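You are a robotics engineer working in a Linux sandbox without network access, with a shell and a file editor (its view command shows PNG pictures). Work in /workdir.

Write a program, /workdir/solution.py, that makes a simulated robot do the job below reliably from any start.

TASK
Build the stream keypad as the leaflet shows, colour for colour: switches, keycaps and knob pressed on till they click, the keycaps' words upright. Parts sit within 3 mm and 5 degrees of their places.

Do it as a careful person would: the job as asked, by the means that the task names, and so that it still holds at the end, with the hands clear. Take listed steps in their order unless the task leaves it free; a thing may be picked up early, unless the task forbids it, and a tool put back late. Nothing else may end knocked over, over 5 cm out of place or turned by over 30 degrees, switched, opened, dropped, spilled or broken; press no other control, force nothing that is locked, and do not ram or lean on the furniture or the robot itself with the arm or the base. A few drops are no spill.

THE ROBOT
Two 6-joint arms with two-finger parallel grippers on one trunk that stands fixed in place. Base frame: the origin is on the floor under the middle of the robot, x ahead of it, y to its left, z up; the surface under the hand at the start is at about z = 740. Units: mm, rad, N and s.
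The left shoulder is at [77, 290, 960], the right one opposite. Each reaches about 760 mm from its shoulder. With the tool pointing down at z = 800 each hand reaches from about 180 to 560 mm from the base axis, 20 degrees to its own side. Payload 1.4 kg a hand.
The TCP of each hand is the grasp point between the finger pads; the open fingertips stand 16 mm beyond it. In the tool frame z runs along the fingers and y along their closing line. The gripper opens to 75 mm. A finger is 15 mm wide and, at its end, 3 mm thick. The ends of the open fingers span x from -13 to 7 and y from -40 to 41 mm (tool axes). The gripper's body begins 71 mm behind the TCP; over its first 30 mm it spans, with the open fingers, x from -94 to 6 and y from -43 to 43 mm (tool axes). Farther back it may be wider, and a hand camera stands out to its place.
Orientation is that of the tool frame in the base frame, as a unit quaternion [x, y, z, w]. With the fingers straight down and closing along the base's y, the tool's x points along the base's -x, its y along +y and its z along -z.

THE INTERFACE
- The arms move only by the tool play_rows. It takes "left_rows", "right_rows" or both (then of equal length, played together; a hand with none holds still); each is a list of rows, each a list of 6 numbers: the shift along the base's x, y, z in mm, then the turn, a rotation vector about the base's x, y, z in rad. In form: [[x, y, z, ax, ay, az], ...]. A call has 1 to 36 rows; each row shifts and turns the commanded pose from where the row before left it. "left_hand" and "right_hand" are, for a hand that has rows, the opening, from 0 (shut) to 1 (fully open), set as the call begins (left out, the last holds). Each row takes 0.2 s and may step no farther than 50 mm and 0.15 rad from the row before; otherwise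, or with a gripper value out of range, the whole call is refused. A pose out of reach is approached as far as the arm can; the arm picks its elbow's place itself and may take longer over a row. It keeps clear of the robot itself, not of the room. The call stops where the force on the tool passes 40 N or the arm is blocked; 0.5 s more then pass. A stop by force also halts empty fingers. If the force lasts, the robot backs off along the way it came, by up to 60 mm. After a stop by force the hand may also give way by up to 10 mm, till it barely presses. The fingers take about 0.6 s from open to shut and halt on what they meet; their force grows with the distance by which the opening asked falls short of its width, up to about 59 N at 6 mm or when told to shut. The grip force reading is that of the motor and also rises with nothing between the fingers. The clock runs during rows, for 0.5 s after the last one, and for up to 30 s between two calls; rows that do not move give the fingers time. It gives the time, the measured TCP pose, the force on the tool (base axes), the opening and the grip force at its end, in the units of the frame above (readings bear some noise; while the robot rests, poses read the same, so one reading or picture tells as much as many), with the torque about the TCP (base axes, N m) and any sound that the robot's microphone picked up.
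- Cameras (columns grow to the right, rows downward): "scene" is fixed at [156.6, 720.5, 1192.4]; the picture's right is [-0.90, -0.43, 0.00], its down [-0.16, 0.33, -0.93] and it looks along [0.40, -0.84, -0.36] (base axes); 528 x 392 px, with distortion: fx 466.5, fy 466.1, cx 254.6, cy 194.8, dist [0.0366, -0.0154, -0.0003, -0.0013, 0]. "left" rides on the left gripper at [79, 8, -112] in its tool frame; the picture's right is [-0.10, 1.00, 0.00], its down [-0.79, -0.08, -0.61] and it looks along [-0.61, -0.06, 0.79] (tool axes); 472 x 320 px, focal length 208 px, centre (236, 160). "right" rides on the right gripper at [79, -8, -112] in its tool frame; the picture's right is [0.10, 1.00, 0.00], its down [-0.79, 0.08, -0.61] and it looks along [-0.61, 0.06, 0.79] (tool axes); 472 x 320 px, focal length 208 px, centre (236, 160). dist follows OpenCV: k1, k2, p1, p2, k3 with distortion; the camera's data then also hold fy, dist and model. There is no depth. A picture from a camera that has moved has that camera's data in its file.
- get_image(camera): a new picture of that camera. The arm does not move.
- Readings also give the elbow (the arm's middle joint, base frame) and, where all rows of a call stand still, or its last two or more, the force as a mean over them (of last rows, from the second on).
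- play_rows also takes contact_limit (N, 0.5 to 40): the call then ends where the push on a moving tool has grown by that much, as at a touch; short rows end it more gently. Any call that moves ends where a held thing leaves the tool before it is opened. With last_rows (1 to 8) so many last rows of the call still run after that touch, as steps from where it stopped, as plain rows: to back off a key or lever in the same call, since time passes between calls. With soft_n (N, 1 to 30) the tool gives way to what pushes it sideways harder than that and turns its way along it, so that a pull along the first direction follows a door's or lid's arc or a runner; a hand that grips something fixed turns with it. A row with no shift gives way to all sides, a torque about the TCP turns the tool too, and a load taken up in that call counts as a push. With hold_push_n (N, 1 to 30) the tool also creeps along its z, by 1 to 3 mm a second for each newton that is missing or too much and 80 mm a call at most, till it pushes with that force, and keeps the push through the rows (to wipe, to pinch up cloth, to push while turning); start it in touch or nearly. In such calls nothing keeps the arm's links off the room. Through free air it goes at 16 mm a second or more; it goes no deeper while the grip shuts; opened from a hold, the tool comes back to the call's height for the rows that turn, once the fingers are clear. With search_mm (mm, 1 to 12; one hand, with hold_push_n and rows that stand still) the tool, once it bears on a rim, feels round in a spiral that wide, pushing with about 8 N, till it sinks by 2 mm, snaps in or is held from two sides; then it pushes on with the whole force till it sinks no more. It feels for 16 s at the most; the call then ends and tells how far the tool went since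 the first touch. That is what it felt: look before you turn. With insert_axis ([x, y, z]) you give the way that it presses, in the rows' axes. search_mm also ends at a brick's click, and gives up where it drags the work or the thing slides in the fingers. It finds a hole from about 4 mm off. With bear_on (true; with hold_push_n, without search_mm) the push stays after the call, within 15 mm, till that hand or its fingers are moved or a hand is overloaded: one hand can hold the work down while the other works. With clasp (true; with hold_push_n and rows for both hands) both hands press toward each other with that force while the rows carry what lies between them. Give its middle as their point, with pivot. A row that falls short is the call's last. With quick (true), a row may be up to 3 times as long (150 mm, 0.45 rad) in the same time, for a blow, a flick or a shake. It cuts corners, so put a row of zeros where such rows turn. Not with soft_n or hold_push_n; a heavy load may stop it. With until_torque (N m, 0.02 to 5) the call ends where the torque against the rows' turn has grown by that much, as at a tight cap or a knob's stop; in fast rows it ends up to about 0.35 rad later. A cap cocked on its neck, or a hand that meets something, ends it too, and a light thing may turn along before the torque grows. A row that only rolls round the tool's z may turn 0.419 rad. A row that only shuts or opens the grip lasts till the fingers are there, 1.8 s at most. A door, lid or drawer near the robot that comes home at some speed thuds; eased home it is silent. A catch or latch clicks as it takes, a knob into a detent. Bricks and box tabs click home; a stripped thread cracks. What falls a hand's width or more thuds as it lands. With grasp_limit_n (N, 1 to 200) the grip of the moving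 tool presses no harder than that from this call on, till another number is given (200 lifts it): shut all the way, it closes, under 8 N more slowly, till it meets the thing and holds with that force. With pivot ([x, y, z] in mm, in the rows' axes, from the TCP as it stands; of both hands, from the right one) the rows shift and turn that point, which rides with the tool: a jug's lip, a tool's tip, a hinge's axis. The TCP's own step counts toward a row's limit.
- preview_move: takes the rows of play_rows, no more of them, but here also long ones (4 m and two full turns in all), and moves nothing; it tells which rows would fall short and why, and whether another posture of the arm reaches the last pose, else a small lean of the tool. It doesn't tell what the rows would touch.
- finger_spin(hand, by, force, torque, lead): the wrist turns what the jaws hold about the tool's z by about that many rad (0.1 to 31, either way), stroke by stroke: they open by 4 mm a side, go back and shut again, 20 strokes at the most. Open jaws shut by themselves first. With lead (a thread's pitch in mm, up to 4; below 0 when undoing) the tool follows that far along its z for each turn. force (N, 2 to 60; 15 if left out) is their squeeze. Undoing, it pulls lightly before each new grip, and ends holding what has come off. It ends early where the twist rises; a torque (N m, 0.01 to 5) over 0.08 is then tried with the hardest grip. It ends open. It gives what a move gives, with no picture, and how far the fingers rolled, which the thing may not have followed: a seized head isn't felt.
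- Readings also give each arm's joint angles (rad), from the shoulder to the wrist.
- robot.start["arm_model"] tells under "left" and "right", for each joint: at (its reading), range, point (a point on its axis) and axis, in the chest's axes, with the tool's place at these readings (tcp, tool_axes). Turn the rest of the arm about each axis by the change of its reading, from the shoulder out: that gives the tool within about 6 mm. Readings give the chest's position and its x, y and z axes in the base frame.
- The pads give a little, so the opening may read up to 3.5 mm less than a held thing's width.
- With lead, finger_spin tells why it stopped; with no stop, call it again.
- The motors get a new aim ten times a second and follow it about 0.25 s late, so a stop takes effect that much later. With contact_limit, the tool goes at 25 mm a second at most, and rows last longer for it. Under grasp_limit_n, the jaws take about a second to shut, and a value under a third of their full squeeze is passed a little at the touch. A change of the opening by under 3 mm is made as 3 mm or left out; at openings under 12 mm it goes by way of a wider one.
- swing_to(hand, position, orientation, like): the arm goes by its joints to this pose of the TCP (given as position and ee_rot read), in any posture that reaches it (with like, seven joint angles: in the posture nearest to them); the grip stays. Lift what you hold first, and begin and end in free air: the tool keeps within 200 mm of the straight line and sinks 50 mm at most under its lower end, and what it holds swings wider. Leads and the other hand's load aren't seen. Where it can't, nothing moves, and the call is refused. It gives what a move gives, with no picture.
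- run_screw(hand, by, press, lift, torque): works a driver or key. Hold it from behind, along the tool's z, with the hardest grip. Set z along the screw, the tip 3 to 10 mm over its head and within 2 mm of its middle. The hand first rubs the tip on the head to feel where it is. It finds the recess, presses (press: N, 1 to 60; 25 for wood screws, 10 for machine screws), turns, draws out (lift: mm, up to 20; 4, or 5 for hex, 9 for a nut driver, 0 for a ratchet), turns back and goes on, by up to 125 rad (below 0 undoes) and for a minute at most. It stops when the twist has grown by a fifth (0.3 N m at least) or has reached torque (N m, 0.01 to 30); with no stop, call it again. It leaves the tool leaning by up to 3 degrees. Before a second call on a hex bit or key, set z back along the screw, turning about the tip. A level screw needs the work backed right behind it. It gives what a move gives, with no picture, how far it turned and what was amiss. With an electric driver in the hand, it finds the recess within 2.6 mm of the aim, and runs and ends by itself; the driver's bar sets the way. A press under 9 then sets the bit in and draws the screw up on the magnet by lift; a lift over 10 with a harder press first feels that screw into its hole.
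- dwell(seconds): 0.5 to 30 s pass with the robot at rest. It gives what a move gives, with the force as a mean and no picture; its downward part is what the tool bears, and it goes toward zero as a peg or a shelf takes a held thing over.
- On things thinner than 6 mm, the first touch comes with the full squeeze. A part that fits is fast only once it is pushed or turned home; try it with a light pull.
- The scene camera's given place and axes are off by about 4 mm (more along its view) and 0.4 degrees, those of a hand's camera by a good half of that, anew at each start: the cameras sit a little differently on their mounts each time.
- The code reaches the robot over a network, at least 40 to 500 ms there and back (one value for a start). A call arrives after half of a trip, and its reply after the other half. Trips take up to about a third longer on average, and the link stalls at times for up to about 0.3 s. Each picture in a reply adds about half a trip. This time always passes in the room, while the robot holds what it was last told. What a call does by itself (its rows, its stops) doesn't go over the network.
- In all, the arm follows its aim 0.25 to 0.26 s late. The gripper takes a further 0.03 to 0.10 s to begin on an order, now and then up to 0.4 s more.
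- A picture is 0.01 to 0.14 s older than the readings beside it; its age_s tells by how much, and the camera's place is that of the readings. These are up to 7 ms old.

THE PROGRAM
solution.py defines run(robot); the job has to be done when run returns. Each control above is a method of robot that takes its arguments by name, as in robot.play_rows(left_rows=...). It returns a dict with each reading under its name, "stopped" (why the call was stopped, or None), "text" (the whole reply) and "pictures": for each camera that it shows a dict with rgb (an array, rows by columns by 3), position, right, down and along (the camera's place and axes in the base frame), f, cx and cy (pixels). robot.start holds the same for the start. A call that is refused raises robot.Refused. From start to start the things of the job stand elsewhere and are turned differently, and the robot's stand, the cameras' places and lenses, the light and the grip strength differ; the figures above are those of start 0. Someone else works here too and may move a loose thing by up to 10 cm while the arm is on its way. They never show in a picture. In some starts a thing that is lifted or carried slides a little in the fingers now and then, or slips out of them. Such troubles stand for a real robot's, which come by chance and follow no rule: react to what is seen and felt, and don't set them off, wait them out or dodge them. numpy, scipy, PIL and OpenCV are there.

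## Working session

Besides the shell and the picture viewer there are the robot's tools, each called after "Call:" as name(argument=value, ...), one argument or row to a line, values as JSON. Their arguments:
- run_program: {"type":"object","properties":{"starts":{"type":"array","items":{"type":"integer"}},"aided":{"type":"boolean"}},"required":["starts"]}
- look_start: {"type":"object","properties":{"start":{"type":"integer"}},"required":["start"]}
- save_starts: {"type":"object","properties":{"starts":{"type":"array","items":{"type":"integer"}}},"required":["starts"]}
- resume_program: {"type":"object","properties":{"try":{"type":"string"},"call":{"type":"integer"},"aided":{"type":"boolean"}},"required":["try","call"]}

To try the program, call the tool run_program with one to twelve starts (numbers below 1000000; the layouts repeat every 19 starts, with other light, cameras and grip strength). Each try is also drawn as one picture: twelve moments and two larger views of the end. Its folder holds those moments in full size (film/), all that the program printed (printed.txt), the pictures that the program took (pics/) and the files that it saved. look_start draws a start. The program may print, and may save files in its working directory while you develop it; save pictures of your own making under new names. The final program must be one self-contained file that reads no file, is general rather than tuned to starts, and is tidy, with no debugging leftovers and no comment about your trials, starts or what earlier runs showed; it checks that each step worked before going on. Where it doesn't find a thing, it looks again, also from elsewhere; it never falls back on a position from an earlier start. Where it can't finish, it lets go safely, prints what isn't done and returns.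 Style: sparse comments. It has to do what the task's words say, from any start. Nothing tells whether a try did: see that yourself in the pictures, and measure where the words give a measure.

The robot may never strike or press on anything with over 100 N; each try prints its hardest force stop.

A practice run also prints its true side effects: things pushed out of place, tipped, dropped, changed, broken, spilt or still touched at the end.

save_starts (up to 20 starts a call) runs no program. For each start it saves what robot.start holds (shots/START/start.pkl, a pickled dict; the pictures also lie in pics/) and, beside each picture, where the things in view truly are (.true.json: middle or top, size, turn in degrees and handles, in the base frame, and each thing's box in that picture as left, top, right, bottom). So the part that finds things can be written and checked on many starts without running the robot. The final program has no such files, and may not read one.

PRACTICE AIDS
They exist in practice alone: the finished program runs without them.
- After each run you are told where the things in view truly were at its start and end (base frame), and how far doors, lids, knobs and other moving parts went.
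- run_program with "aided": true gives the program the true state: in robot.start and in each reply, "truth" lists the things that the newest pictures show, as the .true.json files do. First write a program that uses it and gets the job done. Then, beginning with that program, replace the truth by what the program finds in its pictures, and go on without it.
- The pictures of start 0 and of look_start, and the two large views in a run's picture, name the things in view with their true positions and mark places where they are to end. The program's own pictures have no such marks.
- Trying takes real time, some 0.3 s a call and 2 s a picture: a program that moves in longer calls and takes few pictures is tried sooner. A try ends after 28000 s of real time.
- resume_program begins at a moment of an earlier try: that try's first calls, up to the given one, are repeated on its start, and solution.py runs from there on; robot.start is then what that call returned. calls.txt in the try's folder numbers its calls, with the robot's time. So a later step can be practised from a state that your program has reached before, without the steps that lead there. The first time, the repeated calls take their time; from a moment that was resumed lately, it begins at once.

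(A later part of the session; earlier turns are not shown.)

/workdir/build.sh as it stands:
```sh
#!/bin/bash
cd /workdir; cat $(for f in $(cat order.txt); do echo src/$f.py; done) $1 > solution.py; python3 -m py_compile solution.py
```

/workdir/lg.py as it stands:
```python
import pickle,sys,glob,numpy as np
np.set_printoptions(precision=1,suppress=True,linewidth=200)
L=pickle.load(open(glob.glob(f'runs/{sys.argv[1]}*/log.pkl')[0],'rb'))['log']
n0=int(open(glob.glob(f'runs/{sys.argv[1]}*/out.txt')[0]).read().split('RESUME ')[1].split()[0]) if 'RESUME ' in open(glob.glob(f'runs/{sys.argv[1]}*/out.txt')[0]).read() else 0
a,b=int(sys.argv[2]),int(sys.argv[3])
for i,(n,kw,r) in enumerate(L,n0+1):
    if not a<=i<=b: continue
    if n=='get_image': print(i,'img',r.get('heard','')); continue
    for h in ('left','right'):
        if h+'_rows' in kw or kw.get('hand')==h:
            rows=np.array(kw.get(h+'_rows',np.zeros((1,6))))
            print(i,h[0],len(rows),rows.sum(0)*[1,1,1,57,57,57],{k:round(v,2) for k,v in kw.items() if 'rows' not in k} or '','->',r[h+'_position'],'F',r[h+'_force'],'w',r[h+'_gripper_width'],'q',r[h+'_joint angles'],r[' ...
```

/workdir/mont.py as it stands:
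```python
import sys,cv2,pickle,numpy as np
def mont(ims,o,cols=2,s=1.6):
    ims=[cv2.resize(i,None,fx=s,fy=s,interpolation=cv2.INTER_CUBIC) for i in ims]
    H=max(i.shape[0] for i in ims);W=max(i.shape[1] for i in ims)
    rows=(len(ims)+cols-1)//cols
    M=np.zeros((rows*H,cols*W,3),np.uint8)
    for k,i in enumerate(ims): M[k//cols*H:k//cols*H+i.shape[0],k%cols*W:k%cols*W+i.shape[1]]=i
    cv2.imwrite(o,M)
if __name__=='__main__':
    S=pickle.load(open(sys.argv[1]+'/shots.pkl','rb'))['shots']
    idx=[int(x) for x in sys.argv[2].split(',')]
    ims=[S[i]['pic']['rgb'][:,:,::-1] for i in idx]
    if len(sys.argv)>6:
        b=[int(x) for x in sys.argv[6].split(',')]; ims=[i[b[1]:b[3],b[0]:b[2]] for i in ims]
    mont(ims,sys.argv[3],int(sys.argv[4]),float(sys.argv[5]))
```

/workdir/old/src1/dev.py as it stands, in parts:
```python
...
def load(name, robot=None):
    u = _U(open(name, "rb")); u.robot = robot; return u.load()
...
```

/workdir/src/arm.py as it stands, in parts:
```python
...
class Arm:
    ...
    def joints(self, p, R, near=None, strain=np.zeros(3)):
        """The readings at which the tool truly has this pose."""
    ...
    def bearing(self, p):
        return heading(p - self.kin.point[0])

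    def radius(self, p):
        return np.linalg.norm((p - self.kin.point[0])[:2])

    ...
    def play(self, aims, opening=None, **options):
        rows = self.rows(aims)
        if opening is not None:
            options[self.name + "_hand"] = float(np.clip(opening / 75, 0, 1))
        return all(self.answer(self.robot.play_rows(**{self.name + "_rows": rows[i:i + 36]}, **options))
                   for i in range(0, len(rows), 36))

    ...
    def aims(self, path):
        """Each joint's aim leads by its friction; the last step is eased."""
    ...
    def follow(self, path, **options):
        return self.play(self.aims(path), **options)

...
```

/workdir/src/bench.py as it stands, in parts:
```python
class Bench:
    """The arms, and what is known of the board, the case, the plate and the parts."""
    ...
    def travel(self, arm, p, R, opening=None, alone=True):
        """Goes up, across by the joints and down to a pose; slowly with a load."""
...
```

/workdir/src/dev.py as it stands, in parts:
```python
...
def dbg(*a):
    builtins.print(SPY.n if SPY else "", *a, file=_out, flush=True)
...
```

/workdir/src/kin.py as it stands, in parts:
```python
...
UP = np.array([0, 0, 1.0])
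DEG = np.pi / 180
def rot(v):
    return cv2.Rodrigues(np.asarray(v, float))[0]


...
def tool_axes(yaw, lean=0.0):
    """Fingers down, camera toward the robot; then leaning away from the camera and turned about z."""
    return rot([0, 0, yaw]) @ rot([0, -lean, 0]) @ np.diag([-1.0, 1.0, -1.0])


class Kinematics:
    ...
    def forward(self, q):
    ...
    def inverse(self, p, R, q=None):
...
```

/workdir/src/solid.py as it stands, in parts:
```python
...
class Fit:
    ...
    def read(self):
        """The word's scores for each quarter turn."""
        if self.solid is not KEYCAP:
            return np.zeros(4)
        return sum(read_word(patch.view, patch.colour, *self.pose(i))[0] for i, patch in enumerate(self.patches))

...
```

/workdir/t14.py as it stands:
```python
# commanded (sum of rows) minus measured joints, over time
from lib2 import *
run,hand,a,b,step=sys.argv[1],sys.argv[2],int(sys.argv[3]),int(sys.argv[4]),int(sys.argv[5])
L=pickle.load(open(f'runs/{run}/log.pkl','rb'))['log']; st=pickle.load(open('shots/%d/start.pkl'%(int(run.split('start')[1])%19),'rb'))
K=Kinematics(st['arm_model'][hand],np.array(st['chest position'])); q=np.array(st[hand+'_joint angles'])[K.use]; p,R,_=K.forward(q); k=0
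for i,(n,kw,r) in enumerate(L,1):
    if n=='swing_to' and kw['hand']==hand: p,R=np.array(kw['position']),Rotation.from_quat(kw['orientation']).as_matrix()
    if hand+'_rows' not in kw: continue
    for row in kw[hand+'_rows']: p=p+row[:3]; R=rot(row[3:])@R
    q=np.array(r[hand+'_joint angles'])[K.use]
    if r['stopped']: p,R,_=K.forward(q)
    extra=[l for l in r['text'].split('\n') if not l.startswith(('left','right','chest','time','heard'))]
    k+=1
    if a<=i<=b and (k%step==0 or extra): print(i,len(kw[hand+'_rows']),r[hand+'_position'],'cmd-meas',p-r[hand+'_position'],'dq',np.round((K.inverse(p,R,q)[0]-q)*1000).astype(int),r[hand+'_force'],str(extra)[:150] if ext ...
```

```bash
cd /workdir && python3 lg.py 042_start0 70 83 | cut -c1-200; python3 lg.py 044_start0 5 9 | cut -c1-200; python3 - <<'E'
import pickle,numpy as np
L=pickle.load(open('/workdir/runs/042_start0/log.pkl','rb'))['log']
np.set_printoptions(precision=1,suppress=True,linewidth=200)
for n in (74,76,78): print(n); print((np.cumsum(L[n-1][1]['right_rows'],0)*[1,1,1,57,57,57]).T[[0,2,4]])
st=pickle.load(open('/workdir/shots/0/start.pkl','rb')); print(st['arm_model']['right']['range'])
E
```

```text
70 r 16 [ 358.   276.5 -105.9    4.9  -26.6   18.1] {'right_hand': 0.32} -> [623.0, -98.2, 831.7] F [-2.5, -0.5, -0.2] w 23.8 q [0.339, 1.18, 0.0, 0.625, 0.813, 1.559, 0.028]  
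71 img 
72 r 11 [ -0.6 -11.8 -41.6  -0.7   1.9   0.5]  -> [625.6, -108.8, 803.3] F [1.2, 1.9, 1.8] w 23.8 q [0.321, 1.21, 0.0, 0.675, 0.747, 1.56, 0.021]  
73 img 
74 r 13 [ 0.6  1.9 -0.6  0.1 -0.4  0.2]  -> [628.5, -106.4, 807.6] F [0.5, 0.2, 1.0] w 23.8 q [0.323, 1.196, 0.0, 0.691, 0.726, 1.559, 0.019]  
75 img 
76 r 13 [-1.2  0.  -0.9 -0.2  0.3  0.1]  -> [623.6, -107.1, 796.8] F [2.4, 1.4, -0.2] w 23.8 q [0.326, 1.216, 0.0, 0.686, 0.738, 1.56, 0.019]  
77 img 
78 r 13 [ 2.2  0.3  6.6  0.3 -0.7 -0.1]  -> [627.9, -106.1, 811.5] F [1.2, 1.4, 1.7] w 23.8 q [0.325, 1.189, 0.0, 0.691, 0.731, 1.559, 0.019]  
79 img 
80 r 11 [-0.9 -0.3 -3.  -0.2  0.3 -0.1]  -> [622.3, -108.7, 797.8] F [-0.5, 0.3, 1.2] w 23.8 q [0.323, 1.208, 0.0, 0.698, 0.737, 1.559, 0.019]  
81 img 
82 r 13 [ 2.9  1.2 -5.8  0.2 -0.7  0. ]  -> [629.8, -105.5, 806.8] F [-1.2, 0.4, 1.1] w 23.8 q [0.325, 1.185, 0.0, 0.721, 0.693, 1.564, 0.021]  
83 r 4 [0. 0. 0. 0. 0. 0.] {'right_hand': 0.0} -> [630.3, -105.6, 806.0] F [-0.1, -0.2, 0.9] w 0.0 q [0.323, 1.187, 0.0, 0.721, 0.691, 1.557, 0.019]  
5 r 12 [-2.4  0.1  0.4  0.  -0.1  0. ]  -> [622.8, -440.8, 789.8] F [-2.5, -0.1, 1.5] w 74.9 q [-0.251, 1.145, 0.0, 0.848, 0.67, 1.531, -0.075]  
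6 r 12 [ 1.1 -0.3 -0.2 -0.1  0.1  0. ]  -> [625.9, -441.5, 790.2] F [0.0, 0.4, 1.7] w 74.9 q [-0.251, 1.157, 0.0, 0.826, 0.674, 1.532, -0.072]  
7 r 12 [ 1.3 -0.6  0.3  0.   0.   0. ]  -> [628.3, -441.8, 794.0] F [-0.3, 0.7, 1.6] w 74.9 q [-0.251, 1.166, 0.0, 0.791, 0.698, 1.529, -0.07]  
8 r 12 [-1.7 -0.2 -2.  -0.1  0.   0.1]  -> [624.4, -441.6, 788.5] F [-0.5, 0.5, 1.5] w 74.9 q [-0.251, 1.157, 0.0, 0.831, 0.675, 1.529, -0.073]  
9 r 12 [2.1 0.3 0.3 0.  0.  0. ]  -> [627.4, -443.0, 788.6] F [1.0, -0.2, 1.6] w 74.9 q [-0.253, 1.183, 0.0, 0.777, 0.705, 1.531, -0.072]  
74
[[ 2.3  4.7  3.5  3.5  6.6  7.1  4.   0.8  0.8  0.7  0.6  0.6  0.6]
 [29.8 59.5 59.5 59.5 59.5 59.5 35.1 10.6  6.6  3.   0.5 -0.3 -0.6]
 [-1.8 -3.6 -3.5 -3.5 -3.5 -3.5 -1.9 -0.4 -0.4 -0.4 -0.4 -0.4 -0.4]]
76
[[ 2.3  4.5  1.8  1.8  4.9  5.4  2.2 -1.  -1.  -1.1 -1.2 -1.2 -1.2]
 [29.6 59.1 59.1 59.1 59.1 59.1 34.7 10.3  6.3  2.6  0.1 -0.6 -0.9]
 [-1.5 -3.  -2.8 -2.8 -2.8 -2.8 -1.3  0.3  0.3  0.3  0.3  0.3  0.3]]
78
[[ 4.1  8.1  4.5  4.5  7.7  8.2  5.3  2.3  2.3  2.3  2.2  2.2  2.2]
 [33.4 66.8 66.8 66.8 66.8 66.8 42.3 17.9 13.8 10.2  7.7  6.9  6.6]
 [-1.9 -3.8 -3.8 -3.8 -3.8 -3.8 -2.2 -0.7 -0.7 -0.7 -0.7 -0.7 -0.7]]
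[[-2.58309, 3.01942], [-1.53589, 2.05949], [0.0, 0.0], [0.03491, 3.05433], [-1.53589, 1.53589], [0.03491, 3.10669], [-2.05949, 2.05949]]
```

```bash
cd /workdir && cat > x3.py <<'E'
def main(robot):
    B=Bench(robot); rng=np.random.default_rng(1)
    def land(arm,p,R,rise,prof,ease):
        strain = -np.ones(3) * 0.008
        q = arm.joints(p, R, strain=strain); p1,R1,_=arm.kin.forward(q); top = arm.kin.inverse(p1 + rise * UP, R1, q)[0]
        side = np.array([0.01, 0, 0, 0, 0.012, 0.02])
        path=[arm.q, top, top + side, top + side, top + side / 3]+[q + (top - q) * k for k in prof]
        if ease: arm.follow(path)
        else: arm.play(arm.aims(path+[q])[:-2])
        arm.bias += 0.5*(q-arm.q)
        return q
    V={'A':(16,(1,.7,.45,.22,0),1),'B':(32,(1,.7,.45,.22,0),1),'I':(32,(1,.98,.75,.5,.25,0),1),'J':(32,(1,.98,.75,.5,.25,0),0),'K':(32,(1,.98,.8,.6,.4,.22,.08,0),1),'L':(32,(1,.98,.65,.35,.1,0),0)}
    for arm,P,lean in ((B.arms[1],[625,-110,812],30),(B.arms[0],[625,110,812],34),(B.arms[1],[490,-10,812],14)):
        P=np.array(P,float); R=tool_axes(arm.bearing(P)*.8,lean*DEG)
        with suppress(Trouble): B.travel(arm,P+30*UP,R)
        arm.bias*=0
        for k,v in V.items():
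            E=[]
            for i in range(13):
                p=P+rng.normal(size=3)*[1,1,1]
                try: q=land(arm,p,R,*v); J=arm.kin.forward(q)[2]
                except Trouble: q=arm.q; J=np.zeros((6,6))
                E.append(J[:3]@(arm.q-q))
            E=np.array(E)[3:]
            dbg('r %.0f'%arm.radius(P),'elbow %.2f'%q[2],k,'rms',np.sqrt((E**2).mean(0)),'z',E[:,2])
E
./build.sh x3.py
```

```text
(no output)
```

Call:
run_program(
  starts=[0,12],
  aided=true,
)

```text
start 0: the program ran to its end; ended at 771 s after 243 calls; force stops 0; side effects: none; picture: runs/045_start0/film.png
truly, at the start (base frame, mm): keypad case middle [627.0, -20.0, 766.0], turned -90.0 degrees; switch plate middle [717.0, -20.0, 759.0], turned -90.0 degrees; keypad switch middle [530.0, -266.0, 757.0], turned -91.0 degrees; stream keycap middle [416.0, 138.0, 745.0], turned 162.0 degrees; keypad switch middle [377.0, 92.0, 748.0], turned 156.0 degrees; stream keycap middle [450.0, -149.0, 745.0], turned -4.0 degrees; keypad switch middle [447.0, 61.0, 747.0], turned 177.0 degrees; stream keycap middle [383.0, -72.0, 745.0], turned 47.0 degrees; keypad switch middle [475.0, -227.0, 757.0], turned 63.0 degrees; stream keycap middle [419.0, -207.0, 745.0], turned -124.0 degrees; keypad switch middle [494.0, -17.0, 757.0], turned -85.0 degrees; stream keycap middle [457.0, 214.0, 752.0], turned 47.0 degrees; keypad switch middle [418.0, 1.0, 748.0], turned -61.0 degrees; stream keycap middle [536.0, 167.0, 754.0], turned -118.0 degrees; volume knob middle [367.0, -153.0, 748.0], turned -178.0 degrees; keypad work board middle [622.0, -20.0, 748.0], turned -90.0 degrees
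truly, at the end (base frame, mm): keypad case middle [627.0, -20.0, 766.0], turned -90.0 degrees; switch plate middle [717.0, -20.0, 759.0], turned -90.0 degrees; keypad switch middle [530.0, -266.0, 757.0], turned -91.0 degrees; stream keycap middle [416.0, 138.0, 745.0], turned 162.0 degrees; keypad switch middle [377.0, 92.0, 748.0], turned 156.0 degrees; stream keycap middle [450.0, -149.0, 745.0], turned -4.0 degrees; keypad switch middle [447.0, 61.0, 747.0], turned 177.0 degrees; stream keycap middle [383.0, -72.0, 745.0], turned 47.0 degrees; keypad switch middle [475.0, -227.0, 757.0], turned 64.0 degrees; stream keycap middle [419.0, -207.0, 745.0], turned -124.0 degrees; keypad switch middle [494.0, -17.0, 757.0], turned -85.0 degrees; stream keycap middle [457.0, 214.0, 752.0], turned 47.0 degrees; keypad switch middle [418.0, 1.0, 748.0], turned -61.0 degrees; stream keycap middle [536.0, 167.0, 754.0], turned -117.0 degrees; volume knob middle [367.0, -153.0, 748.0], turned -178.0 degrees; keypad work board middle [622.0, -20.0, 748.0], turned -90.0 degrees

start 12: the program ran to its end; ended at 763 s after 241 calls; force stops 0; side effects: none; picture: runs/045_start12/film.png
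truly, at the start (base frame, mm): keypad case middle [627.0, 30.0, 766.0], turned -90.0 degrees; switch plate middle [717.0, 30.0, 759.0], turned -90.0 degrees; keypad switch middle [556.0, -171.0, 757.0], turned -177.0 degrees; stream keycap middle [342.0, 111.0, 745.0], turned -135.0 degrees; keypad switch middle [485.0, 225.0, 757.0], turned -136.0 degrees; stream keycap middle [449.0, -84.0, 745.0], turned -130.0 degrees; keypad switch middle [544.0, 227.0, 757.0], turned -66.0 degrees; stream keycap middle [478.0, 264.0, 754.0], turned -134.0 degrees; keypad switch middle [618.0, -227.0, 757.0], turned 83.0 degrees; stream keycap middle [448.0, -192.0, 745.0], turned -98.0 degrees; keypad switch middle [402.0, 88.0, 748.0], turned 83.0 degrees; stream keycap middle [393.0, 184.0, 745.0], turned 131.0 degrees; keypad switch middle [450.0, 136.0, 748.0], turned 135.0 degrees; stream keycap middle [372.0, 25.0, 745.0], turned 68.0 degrees; volume knob middle [541.0, -221.0, 757.0], turned -58.0 degrees; keypad work board middle [622.0, 30.0, 748.0], turned -90.0 degrees
truly, at the end (base frame, mm): keypad case middle [627.0, 30.0, 766.0], turned -90.0 degrees; switch plate middle [717.0, 30.0, 759.0], turned -90.0 degrees; keypad switch middle [556.0, -171.0, 757.0], turned -177.0 degrees; stream keycap middle [342.0, 111.0, 745.0], turned -135.0 degrees; keypad switch middle [485.0, 225.0, 757.0], turned -136.0 degrees; stream keycap middle [449.0, -84.0, 745.0], turned -130.0 degrees; keypad switch middle [544.0, 227.0, 757.0], turned -66.0 degrees; stream keycap middle [478.0, 264.0, 754.0], turned -134.0 degrees; keypad switch middle [618.0, -227.0, 757.0], turned 83.0 degrees; stream keycap middle [448.0, -192.0, 745.0], turned -98.0 degrees; keypad switch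 middle [402.0, 88.0, 748.0], turned 83.0 degrees; stream keycap middle [393.0, 184.0, 745.0], turned 131.0 degrees; keypad switch middle [450.0, 136.0, 748.0], turned 135.0 degrees; stream keycap middle [372.0, 25.0, 745.0], turned 68.0 degrees; volume knob middle [541.0, -221.0, 757.0], turned -58.0 degrees; keypad work board middle [622.0, 30.0, 748.0], turned -90.0 degrees
```

```bash
cd /workdir && cat runs/045_start0/out.txt runs/045_start12/out.txt
```

```text
16 r 596 elbow 0.74 A rms [1.  0.7 3.4] z [ 4.4 -2.2  4.  -3.6  0.4  2.6 -4.5  1.3  3.8 -4.1]
29 r 596 elbow 0.72 B rms [1.4 0.7 5.8] z [  0.4  -3.1  -7.5   0.9   6.6   5.1  -4.5   7.   -1.9 -11.3]
42 r 596 elbow 0.73 I rms [1.4 0.8 4.5] z [-2.   1.   8.3 -6.9  4.   0.6  7.1 -2.1 -2.4 -1.4]
55 r 596 elbow 0.74 J rms [2.9 0.9 9.1] z [ -3.    1.3   3.1   9.1 -10.8   5.9  -1.9   2.6 -17.8  15.8]
68 r 596 elbow 0.72 K rms [2.3 0.8 8.7] z [ -7.4  14.   -9.6  11.3 -11.    6.4  -4.9   8.8  -3.1   3.5]
81 r 596 elbow 0.73 L rms [2.1 0.6 6.8] z [  6.4 -13.5  10.8   6.3  -1.8  -5.    3.7   4.4  -3.3  -2.2]
98 r 596 elbow 0.96 A rms [0.7 0.7 1.7] z [-0.8 -0.7 -1.4 -0.7 -1.6  0.1  1.4 -2.5  3.8 -0.7]
111 r 596 elbow 0.93 B rms [0.4 0.4 1. ] z [ 0.3 -0.  -0.6  0.4  1.2  0.9 -2.6 -0.4  0.2  1. ]
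124 r 596 elbow 0.95 I rms [0.7 0.6 1.1] z [-0.6  0.8  1.   0.5  1.7 -1.8  0.7  0.3 -0.9 -1.1]
137 r 596 elbow 0.94 J rms [0.6 0.6 0.6] z [ 0.2  0.6 -1.1 -0.6  0.7  0.4  0.6 -0.3 -0.6  0.4]
150 r 596 elbow 0.93 K rms [0.6 0.7 1. ] z [-0.5  0.4 -0.5 -0.3  0.9 -1.7  1.5 -0.6 -1.2  1.4]
163 r 596 elbow 0.94 L rms [0.8 0.9 1.6] z [ 1.6  0.4 -2.1 -0.6 -0.9  1.   1.2 -2.1  3.2  1. ]
178 r 519 elbow 0.85 A rms [0.7 0.6 2.3] z [-0.1  1.2  0.3  2.  -0.4 -4.9  2.4 -2.4  2.8  1.2]
191 r 519 elbow 0.83 B rms [1.2 0.7 2.9] z [ 0.1 -1.2  1.6  0.8  0.8 -1.4  1.2 -7.7  2.8  2.5]
204 r 519 elbow 0.84 I rms [1.1 0.6 2.2] z [-5.2  2.7  1.  -0.4 -0.4  0.3  1.3 -1.2  2.7 -1.9]
217 r 519 elbow 0.84 J rms [1.6 0.8 2.6] z [ 0.1 -6.8  4.  -1.6  0.3  0.   1.7 -0.8  0.6  0.5]
230 r 519 elbow 0.86 K rms [0.6 0.7 1.7] z [ 1.3 -1.9  0.3 -0.1  0.7 -3.5  1.3  1.7  2.2 -0.5]
243 r 519 elbow 0.86 L rms [0.5 0.5 1.7] z [-2.1  1.6  2.5  1.7  0.6 -0.9 -2.8  1.3  1.5  0.2]
16 r 596 elbow 0.75 A rms [0.8 0.4 2.4] z [-0.4 -0.5  0.7  1.8 -4.6  3.1  0.8 -3.7  2.6  1.1]
29 r 596 elbow 0.72 B rms [1.7 0.7 6.1] z [  3.3   2.7  -6.5   5.7   2.7  -0.1  -4.3   2.2   1.3 -15.8]
42 r 596 elbow 0.73 I rms [1.6 0.5 6.4] z [  5.7   0.3   1.8   2.   -9.5   6.6  -4.7 -10.   10.6  -0.4]
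55 r 596 elbow 0.74 J rms [1.1 0.3 3.3] z [ 5.3 -4.8  6.1  1.8 -1.1  2.8 -2.1  1.5  0.4  0.9]
68 r 596 elbow 0.73 K rms [1.6 0.6 6.6] z [ -8.9   3.6   0.9   3.4   4.1  -8.9 -11.2  10.1   2.3   2.5]
81 r 596 elbow 0.73 L rms [1.2 0.6 5.5] z [  0.9 -13.7   6.8   2.   -0.5   3.9   2.1   1.    0.3  -6.8]
96 r 596 elbow 0.96 A rms [0.8 0.5 1.1] z [ 0.3 -1.9  1.1 -1.   0.6 -0.1 -2.1  1.3  0.3  0.4]
109 r 596 elbow 0.93 B rms [0.6 0.7 1.5] z [-1.4 -2.4  3.3  1.3 -0.2 -0.4  0.3  0.4 -1.1  0.9]
122 r 596 elbow 0.96 I rms [0.3 0.3 0.4] z [ 0.5  0.4  0.1 -0.1  0.6 -0.5  0.7  0.1  0.1 -0.2]
135 r 596 elbow 0.94 J rms [0.7 0.4 0.9] z [ 0.9 -2.1  0.5  0.1  0.4  0.3 -0.2 -1.3  0.7  0.2]
148 r 596 elbow 0.93 K rms [0.7 0.4 1.1] z [ 1.4  0.6  1.7 -1.4 -1.6  1.3  0.8 -0.8 -0.3 -0.6]
161 r 596 elbow 0.94 L rms [0.9 0.6 1.7] z [-0.8 -1.1  1.4  1.4 -2.3 -1.7  0.9  3.  -2.1  0.8]
176 r 519 elbow 0.86 A rms [0.6 0.4 0.5] z [ 0.5 -0.1 -0.9 -0.7  0.1  0.9 -0.1  0.2 -0.3  0.2]
189 r 519 elbow 0.84 B rms [0.8 0.4 1. ] z [ 0.4  1.7  0.5 -1.1  0.3  0.5 -0.5 -0.7  0.5 -2.2]
202 r 519 elbow 0.84 I rms [0.7 0.5 1.4] z [-0.7 -0.2 -1.4  0.8  0.7 -0.3 -1.9  1.  -1.9  2.5]
215 r 519 elbow 0.84 J rms [0.7 0.6 0.6] z [-0.2 -1.5  0.8  0.4 -0.   0.2  0.3 -0.  -0.5 -0.1]
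228 r 519 elbow 0.87 K rms [0.5 0.4 1. ] z [ 0.3  1.5 -0.3  1.1 -0.7 -1.3  0.3  1.9 -0.1 -1.1]
241 r 519 elbow 0.86 L rms [0.5 0.2 0.8] z [-0.3  0.8 -1.1 -0.2 -0.4 -1.3 -0.1  1.2  0.9  0.1]
```

```bash
cd /workdir && python3 t14.py 045_start0 right 43 68 1; python3 t14.py 045_start0 left 126 137 1; python3 - <<'E'
from lib2 import *
L=pickle.load(open('/workdir/runs/045_start0/log.pkl','rb'))['log']; st=pickle.load(open('shots/0/start.pkl','rb'))
for hand,n in (('right',60),('left',130)):
    K=Kinematics(st['arm_model'][hand],np.array(st['chest position'])); q=np.array(L[n-2][2][hand+'_joint angles'])[K.use]; q0=q; p,R,_=K.forward(q); print(q*1000)
    for row in L[n-1][1][hand+'_rows']:
        p=p+row[:3]; R=rot(row[3:])@R; q=K.inverse(p,R,q)[0]; print(np.round((q-q0)*1000))
print(L[59][2]['text'])
E
```

```text
43 12 [625.8, -111.6, 811.8] cmd-meas [ -1.4  -3.8 -11.1] dq [ -6  13  18 -16  -8 -11] [-0.5, 0.8, 1.2] 
44 12 [627.1, -113.5, 807.0] cmd-meas [-1.7 -2.9 -9. ] dq [-4 11 10 -7 -4 -7] [1.2, 0.6, 1.5] 
45 12 [625.0, -109.0, 809.0] cmd-meas [-0.4 -3.  -8.3] dq [ -6  17  -2  -3  -6 -10] [0.8, 1.6, 1.1] 
46 12 [624.7, -111.8, 808.1] cmd-meas [-1.4 -2.1 -6.2] dq [ -5   1  21 -15  -6  -6] [2.8, 0.8, 0.6] 
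47 12 [625.8, -111.4, 813.8] cmd-meas [-2. -3. -9.] dq [ -4   5  22 -17  -5  -6] [3.2, 1.7, 0.5] 
48 12 [625.2, -111.4, 814.9] cmd-meas [ -1.7  -2.6 -11.5] dq [ -3  18   7  -9  -4 -10] [0.3, 0.0, 0.7] 
49 12 [626.3, -110.8, 820.1] cmd-meas [ -3.3  -3.6 -19. ] dq [-6 35 -2 -4 -4 -5] [-1.0, 0.6, 1.8] 
50 11 [621.4, -114.1, 800.1] cmd-meas [ 1.5 -1.7 -3.7] dq [ -3   7   2 -10  -1  -7] [4.0, 1.6, 0.0] 
51 12 [629.9, -111.4, 817.8] cmd-meas [ -3.4  -2.5 -15. ] dq [ -3  20  13 -11  -3  -4] [1.6, 0.5, 2.3] 
52 12 [624.6, -111.7, 809.8] cmd-meas [ -0.6  -2.7 -10.1] dq [ -4   8  24 -26  -3  -8] [1.4, 1.3, 0.6] 
53 12 [626.4, -110.8, 813.5] cmd-meas [ -1.8  -2.9 -13.7] dq [ -5  32 -18  10  -5  -6] [1.6, 0.2, 1.2] 
54 11 [620.6, -113.5, 793.2] cmd-meas [ 4.1 -1.3  5.3] dq [ -4 -17  19 -25   2  -6] [6.0, 2.4, 1.7] 
55 12 [629.4, -110.5, 829.5] cmd-meas [ -3.5  -3.4 -19.3] dq [ -4  30  12 -11  -3  -8] [0.4, 0.6, 1.9] 
56 14 [623.8, -111.3, 809.8] cmd-meas [ -0.9  -2.8 -11.3] dq [ -6  14  13 -19  -6  -4] [-1.8, 0.0, 0.9] 
57 14 [623.7, -111.4, 800.8] cmd-meas [ 0.7 -2.  -0.4] dq [ -5  -6  15 -14  -5  -9] [3.6, 2.1, 0.7] 
58 15 [625.4, -111.0, 813.5] cmd-meas [-0.6 -2.6 -6.7] dq [-3  9  6 -8 -2 -6] [3.0, 2.0, 1.2] 
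59 14 [624.9, -109.5, 804.7] cmd-meas [ 0.9 -2.4  1.1] dq [-6 -4  7 -7 -6 -5] [3.9, 2.1, 0.0] 
60 15 [628.8, -110.4, 825.9] cmd-meas [ -3.5  -3.6 -16.6] dq [ -4  18  27 -20  -4  -8] [1.0, 0.5, 2.1] 
61 14 [621.8, -112.6, 802.6] cmd-meas [ 2.1 -2.  -0.1] dq [ -4   0   3 -11  -4  -6] [4.1, 0.4, 0.3] 
62 15 [626.5, -109.3, 822.7] cmd-meas [ -2.4  -3.8 -16.1] dq [-6 29 -1 -3 -5 -8] [-2.4, -0.2, 1.1] 
63 14 [622.0, -111.7, 802.3] cmd-meas [ 1.2 -2.3  0.6] dq [-5 -5  8 -8 -6 -5] [4.2, 2.8, 1.0] 
64 15 [627.5, -110.7, 817.4] cmd-meas [ -1.5  -3.3 -11.3] dq [ -5  15  15 -17  -3  -5] [0.2, 1.0, 1.0] 
65 14 [627.8, -110.9, 805.9] cmd-meas [ 1.  -2.3  1. ] dq [ -5 -13  25 -21  -6  -9] [4.6, 1.2, 0.8] 
66 15 [626.5, -110.7, 819.2] cmd-meas [ -2.2  -3.5 -14.5] dq [ -6  21  12 -13  -4  -7] [2.0, 1.3, 1.4] 
67 14 [624.7, -112.5, 810.1] cmd-meas [-0.4 -2.6 -7. ] dq [ -5   8  11 -14  -7  -7] [0.7, 0.4, 0.3] 
68 15 [627.0, -114.4, 815.5] cmd-meas [ -1.4  -2.6 -12.1] dq [-3 23 -1 -7 -3 -5] [-1.8, -1.2, 1.0] 
126 12 [626.2, 111.8, 812.6] cmd-meas [ -2.3   3.6 -17.3] dq [-7 34 -5 -3 -9 -5] [0.5, -0.2, 1.2] 
127 12 [624.4, 112.5, 812.3] cmd-meas [ -2.3   3.5 -18.1] dq [ -8  39 -11   3  -9  -4] [-1.0, -0.8, 2.1] 
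128 12 [626.3, 112.2, 811.4] cmd-meas [ -2.5   4.  -18. ] dq [ -7  30   7 -14  -8  -4] [0.8, -1.0, 2.4] 
129 12 [626.1, 111.6, 813.7] cmd-meas [ -3.    3.7 -18.4] dq [-7 33  1 -8 -9 -4] [0.3, -1.2, 1.1] 
130 12 [625.0, 109.8, 811.3] cmd-meas [ -1.5   4.2 -17.1] dq [ -8  30   3 -13 -11  -3] [-0.7, -0.5, 0.6] 
131 12 [627.2, 113.4, 809.7] cmd-meas [ -3.1   4.2 -17. ] dq [ -7  26   8 -12  -9  -8] [0.5, -0.2, 2.0] 
132 12 [625.5, 112.6, 811.2] cmd-meas [ -3.1   4.3 -17.8] dq [ -7  27  15 -19  -7  -3] [-0.4, 0.3, 1.4] 
133 12 [624.2, 111.9, 813.4] cmd-meas [ -2.7   4.2 -17.9] dq [ -9  31   0  -4 -10  -4] [0.8, 0.1, 1.8] 
134 12 [624.6, 111.8, 812.7] cmd-meas [ -2.5   4.4 -18.3] dq [-8 35 -3 -4 -9 -5] [0.6, -0.8, 1.7] 
135 12 [627.3, 110.9, 812.7] cmd-meas [ -2.9   4.9 -18. ] dq [ -8  25  15 -18  -9  -6] [1.4, -0.7, 1.7] 
136 12 [625.0, 112.8, 811.3] cmd-meas [ -3.2   3.1 -17.3] dq [ -7  29   4  -8 -12  -3] [0.7, -0.2, 1.0] 
137 12 [626.8, 111.4, 811.6] cmd-meas [ -3.2   4.5 -18.1] dq [ -7  25  16 -19  -9  -5] [0.6, -0.8, 0.9] 
[ 332. 1192.  705.  733. 1609.   61.]
[ -2. -64. -21.  53.  -2.  -1.]
[  -4.  -94. -109.  140.   -3.   -3.]
[  20.  -93. -111.  142.   27.   41.]
[  20.  -93. -111.  142.   27.   41.]
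[  -1.  -94. -109.  140.    1.    5.]
[  -4.  -94. -109.  140.   -2.   -3.]
[ -4. -90. -76. 101.  -3.  -3.]
[ -4. -40. -57.  80.  -3.  -2.]
[ -4. -28. -34.  56.  -3.  -3.]
[ -4. -26. -12.  32.  -3.  -3.]
[ -4. -25.   8.  10.  -3.  -3.]
[ -4. -24.  24.  -6.  -3.  -3.]
[ -4. -23.  30. -13.  -3.  -3.]
[ -4. -23.  32. -15.  -3.  -3.]
[ -4. -22.  32. -15.  -3.  -3.]
[ 328. 1068.  942.  539. 1609.   58.]
[  8. -45. -50.  68.   6.  10.]
[  16.  -69. -140.  156.   14.   21.]
[  26.  -69. -141.  156.   33.   44.]
[  26.  -69. -141.  156.   33.   44.]
[   5.  -69. -140.  156.    6.    7.]
[   2.  -70. -139.  155.    1.    1.]
[   2.  -54. -110.  112.    2.    1.]
[  2. -11. -71.  82.   2.   1.]
[  2.  -5. -50.  55.   2.   1.]
[  2.   1. -29.  28.   2.   1.]
[ 2.  6. -8.  2.  2.  1.]
[ 2.  6. -8.  2.  2.  1.]
time: 183.8
left_position: [256.1, 382.8, 941.8]
left_ee_rot: [0.001, 1.0, 0.004, 0.0]
left_force: [-0.6, -0.4, 0.5]
left_ft_torque: [-0.03, 0.04, 0.03]
left_gripper_width: 74.9
left_gripper_force: 0.1
left_joint angles: [-0.326, -0.059, 0.0, 2.035, 1.162, 1.58, -0.326]
left_elbow: [64.0, 300.9, 1224.1]
right_position: [628.8, -110.4, 825.9]
right_ee_rot: [-0.123, 0.955, 0.036, 0.267]
right_force: [1.0, 0.5, 2.1]
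right_ft_torque: [-0.01, 0.05, -0.07]
right_gripper_width: 74.9
right_gripper_force: 0.1
right_joint angles: [0.326, 1.148, 0.0, 0.717, 0.731, 1.604, 0.061]
right_elbow: [307.2, -216.1, 1068.1]
right joints allow a turn about the tool's z of: [1.92, -2.094]
chest position: [-0.2, 0.1, 960.2]
chest axes: [[1.0, 0.0, 0.0], [0.0, 1.0, 0.0], [0.0, 0.0, 1.0]]
```

```bash
cd /workdir && python3 - <<'E'
from lib2 import *
st=pickle.load(open('shots/0/start.pkl','rb')); K=Kinematics(st['arm_model']['right'],np.array(st['chest position']))
for r,lean,z in [(260,0,770),(300,0,770),(300,30,770),(350,0,770),(350,20,770),(400,0,770),(400,20,770),(400,45,770),(450,0,770),(450,20,800),(500,10,800),(500,20,800),(500,35,770),(550,20,790),(550,35,790),(590,30,790),(590,40,790),(640,50,780)]:
    p=K.point[0]*[1,1,0]+[r,0,z]; R=tool_axes(0,lean*DEG); q,m=K.inverse(p,R,np.r_[0,1.2,1.5,.8,np.pi/2,0]); t=K.inverse(p+28*UP,R,q)[0]
    print(r,lean,z,'m%.0f'%m,q[1:4]*100,'exact',(t-q)[1:4]*1000,*['| %s'%(K.forward(q+np.array([0,-s,-e,s+e,0,0]))[0]-p)[::2] for s,e in((.04,.05),(.05,.04),(.035,.06))])
E
```

```text
260 0 770 m0 [ 45.2 219.7  49.3] exact [-80.3 -28.9 109.2] | [ 6.6 20.4] | [ 4.1 21.4] | [ 8.6 20.7]
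300 0 770 m0 [ 56.2 200.6  57.3] exact [-70.2 -27.4  97.6] | [ 5.8 22.6] | [ 3.5 23.9] | [ 7.7 23. ]
300 30 770 m0 [ 25.6 257.9 -21.7] exact [-118.2  -31.1  149.2] | [ 8.6 15.1] | [ 6.  15.7] | [10.9 15.6]
350 0 770 m0 [ 70.8 174.3  69.1] exact [-59.7 -27.1  86.9] | [ 4.5 25.5] | [ 2.5 27.1] | [ 6.2 25.7]
350 20 770 m0 [ 46.4 217.3  15.6] exact [-78.7 -28.9 107.6] | [ 6.4 20.7] | [ 4.  21.7] | [ 8.5 21.1]
400 0 770 m0 [ 87.2 143.4  83.6] exact [-50.4 -29.2  79.6] | [ 2.9 28.4] | [ 1.1 30.3] | [ 4.3 28.6]
400 20 770 m0 [ 60.4 192.9  26. ] exact [-66.6 -27.3  94. ] | [ 5.4 23.5] | [ 3.2 24.9] | [ 7.3 23.8]
400 45 770 m0 [ 48.4 241.  -53.8] exact [-109.1  -12.6  121.7] | [10.1 16.3] | [ 7.7 17.4] | [12.3 16.4]
450 0 770 m0 [108.1 102.9 103.2] exact [-39.2 -38.7  77.8] | [ 0.5 31.2] | [-0.8 33.5] | [ 1.5 31.3]
450 20 800 m0 [ 69.3 162.5  47.5] exact [-48.3 -40.7  89. ] | [ 1.9 26.9] | [-0.3 28.5] | [ 3.4 27.3]
500 10 800 m0 [107.9  89.4  99.4] exact [-21.2 -71.   92.2] | [-2.5 31.7] | [-3.9 34. ] | [-1.8 31.9]
500 20 800 m0 [ 87.6 129.2  62.4] exact [-38.4 -46.4  84.8] | [ 0.1 29.6] | [-1.7 31.5] | [ 1.3 29.8]
500 35 770 m0 [ 76.3 173.    3.8] exact [-63.6 -19.4  83. ] | [ 5.7 25.4] | [ 3.7 27.1] | [ 7.4 25.6]
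550 20 790 m0 [114.1  82.6  82.5] exact [-22.5 -67.8  90.3] | [-2.1 32.1] | [-3.3 34.4] | [-1.4 32.1]
550 35 790 m0 [ 88.3 140.4  24.4] exact [-49.2 -30.4  79.5] | [ 2.6 28.6] | [ 0.9 30.6] | [ 4.  28.8]
590 30 790 m0 [114.6  86.   61.2] exact [-29.  -55.6  84.6] | [-1.2 32. ] | [-2.4 34.3] | [-0.4 32. ]
590 40 790 m0 [ 98.2 125.5  20.6] exact [-47.7 -28.   75.8] | [ 2.4 29.7] | [ 0.8 31.9] | [ 3.6 29.9]
640 50 780 m0 [111.2 114.6   1.1] exact [-54.2 -12.2  66.5] | [ 4.  30.3] | [ 2.7 32.6] | [ 5.  30.3]
```

```bash
cd /workdir && python3 - <<'E'
s=open('x3.py').read()
s=s.replace("p1,R1,_=arm.kin.forward(q); top = arm.kin.inverse(p1 + rise * UP, R1, q)[0]","z=arm.kin.forward(q)[2][2]; elbow,shoulder=np.array([0,0,-1,1,0,0])*0.035,np.array([0,-1,0,1,0,0]); top=q+elbow+shoulder*(rise-z@elbow)/(z@shoulder)")
s=s[:s.index("    V={")]+"    V={'A':(22,(1,.7,.45,.22,0),1),'B':(32,(1,.7,.45,.22,0),1),'I':(32,(1,.98,.75,.5,.25,0),1),'J':(32,(1,.98,.75,.5,.25,0),0)}\n"+s[s.index("    for arm,P,lean"):]
s=s.replace("(B.arms[0],[625,110,812],34),(B.arms[1],[490,-10,812],14))","(B.arms[1],[490,-10,812],14),(B.arms[0],[520,60,812],20),(B.arms[0],[400,150,800],10),(B.arms[1],[400,-100,800],40))")
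open('x3.py','w').write(s)
E
./build.sh x3.py
```

```text
(no output)
```

Call:
run_program(
  starts=[0,12],
  aided=true,
)

```text
start 0: the program ran to its end; ended at 834 s after 271 calls; force stops 0; side effects: none; picture: runs/046_start0/film.png
truly, at the start (base frame, mm): keypad case middle [627.0, -20.0, 766.0], turned -90.0 degrees; switch plate middle [717.0, -20.0, 759.0], turned -90.0 degrees; keypad switch middle [530.0, -266.0, 757.0], turned -91.0 degrees; stream keycap middle [416.0, 138.0, 745.0], turned 162.0 degrees; keypad switch middle [377.0, 92.0, 748.0], turned 156.0 degrees; stream keycap middle [450.0, -149.0, 745.0], turned -4.0 degrees; keypad switch middle [447.0, 61.0, 747.0], turned 177.0 degrees; stream keycap middle [383.0, -72.0, 745.0], turned 47.0 degrees; keypad switch middle [475.0, -227.0, 757.0], turned 63.0 degrees; stream keycap middle [419.0, -207.0, 745.0], turned -124.0 degrees; keypad switch middle [494.0, -17.0, 757.0], turned -85.0 degrees; stream keycap middle [457.0, 214.0, 752.0], turned 47.0 degrees; keypad switch middle [418.0, 1.0, 748.0], turned -61.0 degrees; stream keycap middle [536.0, 167.0, 754.0], turned -118.0 degrees; volume knob middle [367.0, -153.0, 748.0], turned -178.0 degrees; keypad work board middle [622.0, -20.0, 748.0], turned -90.0 degrees
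truly, at the end (base frame, mm): keypad case middle [627.0, -20.0, 766.0], turned -90.0 degrees; switch plate middle [717.0, -20.0, 759.0], turned -90.0 degrees; keypad switch middle [530.0, -266.0, 757.0], turned -91.0 degrees; stream keycap middle [416.0, 138.0, 745.0], turned 162.0 degrees; keypad switch middle [377.0, 92.0, 748.0], turned 156.0 degrees; stream keycap middle [450.0, -149.0, 745.0], turned -4.0 degrees; keypad switch middle [447.0, 61.0, 747.0], turned 177.0 degrees; stream keycap middle [314.0, -48.0, 745.0], turned 49.0 degrees; keypad switch middle [475.0, -227.0, 757.0], turned 63.0 degrees; stream keycap middle [419.0, -207.0, 745.0], turned -124.0 degrees; keypad switch middle [494.0, -17.0, 757.0], turned -85.0 degrees; stream keycap middle [457.0, 214.0, 752.0], turned 47.0 degrees; keypad switch middle [418.0, 1.0, 748.0], turned -61.0 degrees; stream keycap middle [536.0, 167.0, 754.0], turned -118.0 degrees; volume knob middle [367.0, -153.0, 748.0], turned -178.0 degrees; keypad work board middle [622.0, -20.0, 748.0], turned -90.0 degrees

start 12: the program ran to its end; ended at 824 s after 269 calls; force stops 0; side effects: none; picture: runs/046_start12/film.png
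truly, at the start (base frame, mm): keypad case middle [627.0, 30.0, 766.0], turned -90.0 degrees; switch plate middle [717.0, 30.0, 759.0], turned -90.0 degrees; keypad switch middle [556.0, -171.0, 757.0], turned -177.0 degrees; stream keycap middle [342.0, 111.0, 745.0], turned -135.0 degrees; keypad switch middle [485.0, 225.0, 757.0], turned -136.0 degrees; stream keycap middle [449.0, -84.0, 745.0], turned -130.0 degrees; keypad switch middle [544.0, 227.0, 757.0], turned -66.0 degrees; stream keycap middle [478.0, 264.0, 754.0], turned -134.0 degrees; keypad switch middle [618.0, -227.0, 757.0], turned 83.0 degrees; stream keycap middle [448.0, -192.0, 745.0], turned -98.0 degrees; keypad switch middle [402.0, 88.0, 748.0], turned 83.0 degrees; stream keycap middle [393.0, 184.0, 745.0], turned 131.0 degrees; keypad switch middle [450.0, 136.0, 748.0], turned 135.0 degrees; stream keycap middle [372.0, 25.0, 745.0], turned 68.0 degrees; volume knob middle [541.0, -221.0, 757.0], turned -58.0 degrees; keypad work board middle [622.0, 30.0, 748.0], turned -90.0 degrees
truly, at the end (base frame, mm): keypad case middle [627.0, 30.0, 766.0], turned -90.0 degrees; switch plate middle [717.0, 30.0, 759.0], turned -90.0 degrees; keypad switch middle [556.0, -171.0, 757.0], turned -177.0 degrees; stream keycap middle [342.0, 111.0, 745.0], turned -135.0 degrees; keypad switch middle [485.0, 225.0, 757.0], turned -136.0 degrees; stream keycap middle [449.0, -84.0, 745.0], turned -130.0 degrees; keypad switch middle [544.0, 227.0, 757.0], turned -66.0 degrees; stream keycap middle [478.0, 264.0, 754.0], turned -134.0 degrees; keypad switch middle [618.0, -227.0, 757.0], turned 83.0 degrees; stream keycap middle [448.0, -192.0, 745.0], turned -98.0 degrees; keypad switch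 middle [402.0, 88.0, 748.0], turned 83.0 degrees; stream keycap middle [393.0, 184.0, 745.0], turned 131.0 degrees; keypad switch middle [450.0, 136.0, 748.0], turned 135.0 degrees; stream keycap middle [372.0, 25.0, 745.0], turned 68.0 degrees; volume knob middle [541.0, -221.0, 757.0], turned -58.0 degrees; keypad work board middle [622.0, 30.0, 748.0], turned -90.0 degrees
```

```bash
cd /workdir && paste <(cut -d z -f1 runs/046_start0/out.txt) <(cut -d z -f1 runs/046_start12/out.txt)
```

```text
16 r 596 elbow 0.74 A rms [1.6 1.2 2.9] 	16 r 596 elbow 0.75 A rms [0.9 0.5 2. ] 
29 r 596 elbow 0.72 B rms [0.8 0.7 2.8] 	29 r 596 elbow 0.72 B rms [1.  0.4 2.1] 
42 r 596 elbow 0.73 I rms [1.8 0.8 2.7] 	42 r 596 elbow 0.73 I rms [0.6 0.2 1. ] 
55 r 596 elbow 0.74 J rms [0.7 0.5 1.2] 	55 r 596 elbow 0.74 J rms [0.6 0.3 1. ] 
70 r 519 elbow 0.85 A rms [1.8 1.1 2.4] 	69 r 519 elbow 0.86 A rms [0.7 0.4 0.8] 
83 r 519 elbow 0.85 B rms [1.1 1.1 2.3] 	82 r 519 elbow 0.85 B rms [2.1 1.2 2.8] 
96 r 519 elbow 0.86 I rms [0.8 0.4 0.8] 	95 r 519 elbow 0.86 I rms [0.7 0.5 1.2] 
109 r 519 elbow 0.83 J rms [0.6 0.5 0.7] 	108 r 519 elbow 0.84 J rms [0.6 0.5 0.9] 
125 r 519 elbow 1.12 A rms [0.5 0.5 0.9] 	123 r 519 elbow 1.12 A rms [0.8 0.6 1.4] 
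138 r 519 elbow 1.11 B rms [0.9 0.9 1.3] 	136 r 519 elbow 1.11 B rms [1.5 0.9 2.1] 
151 r 519 elbow 1.10 I rms [0.5 0.4 0.8] 	149 r 519 elbow 1.11 I rms [0.9 0.5 1. ] 
164 r 519 elbow 1.11 J rms [1.4 0.7 1.5] 	162 r 519 elbow 1.11 J rms [1.1 0.7 1.3] 
178 r 372 elbow 1.83 A rms [0.6 0.4 0.4] 	176 r 372 elbow 1.83 A rms [0.3 0.3 0.4] 
191 r 372 elbow 1.82 B rms [0.4 0.3 0.6] 	189 r 372 elbow 1.82 B rms [0.8 0.3 0.5] 
204 r 372 elbow 1.82 I rms [1.1 0.4 0.8] 	202 r 372 elbow 1.82 I rms [0.3 0.2 0.4] 
217 r 372 elbow 1.82 J rms [0.6 0.5 0.4] 	215 r 372 elbow 1.82 J rms [0.5 0.2 0.4] 
232 r 395 elbow 2.33 A rms [0.5 0.5 0.7] 	230 r 394 elbow 2.33 A rms [0.3 0.3 0.3] 
245 r 395 elbow 2.33 B rms [0.6 0.6 0.4] 	243 r 394 elbow 2.33 B rms [0.5 0.3 0.5] 
258 r 395 elbow 2.33 I rms [0.6 0.4 0.5] 	256 r 394 elbow 2.33 I rms [0.4 0.2 0.4] 
271 r 395 elbow 2.34 J rms [0.5 0.5 0.7] 	269 r 394 elbow 2.34 J rms [0.3 0.3 0.5] 
```

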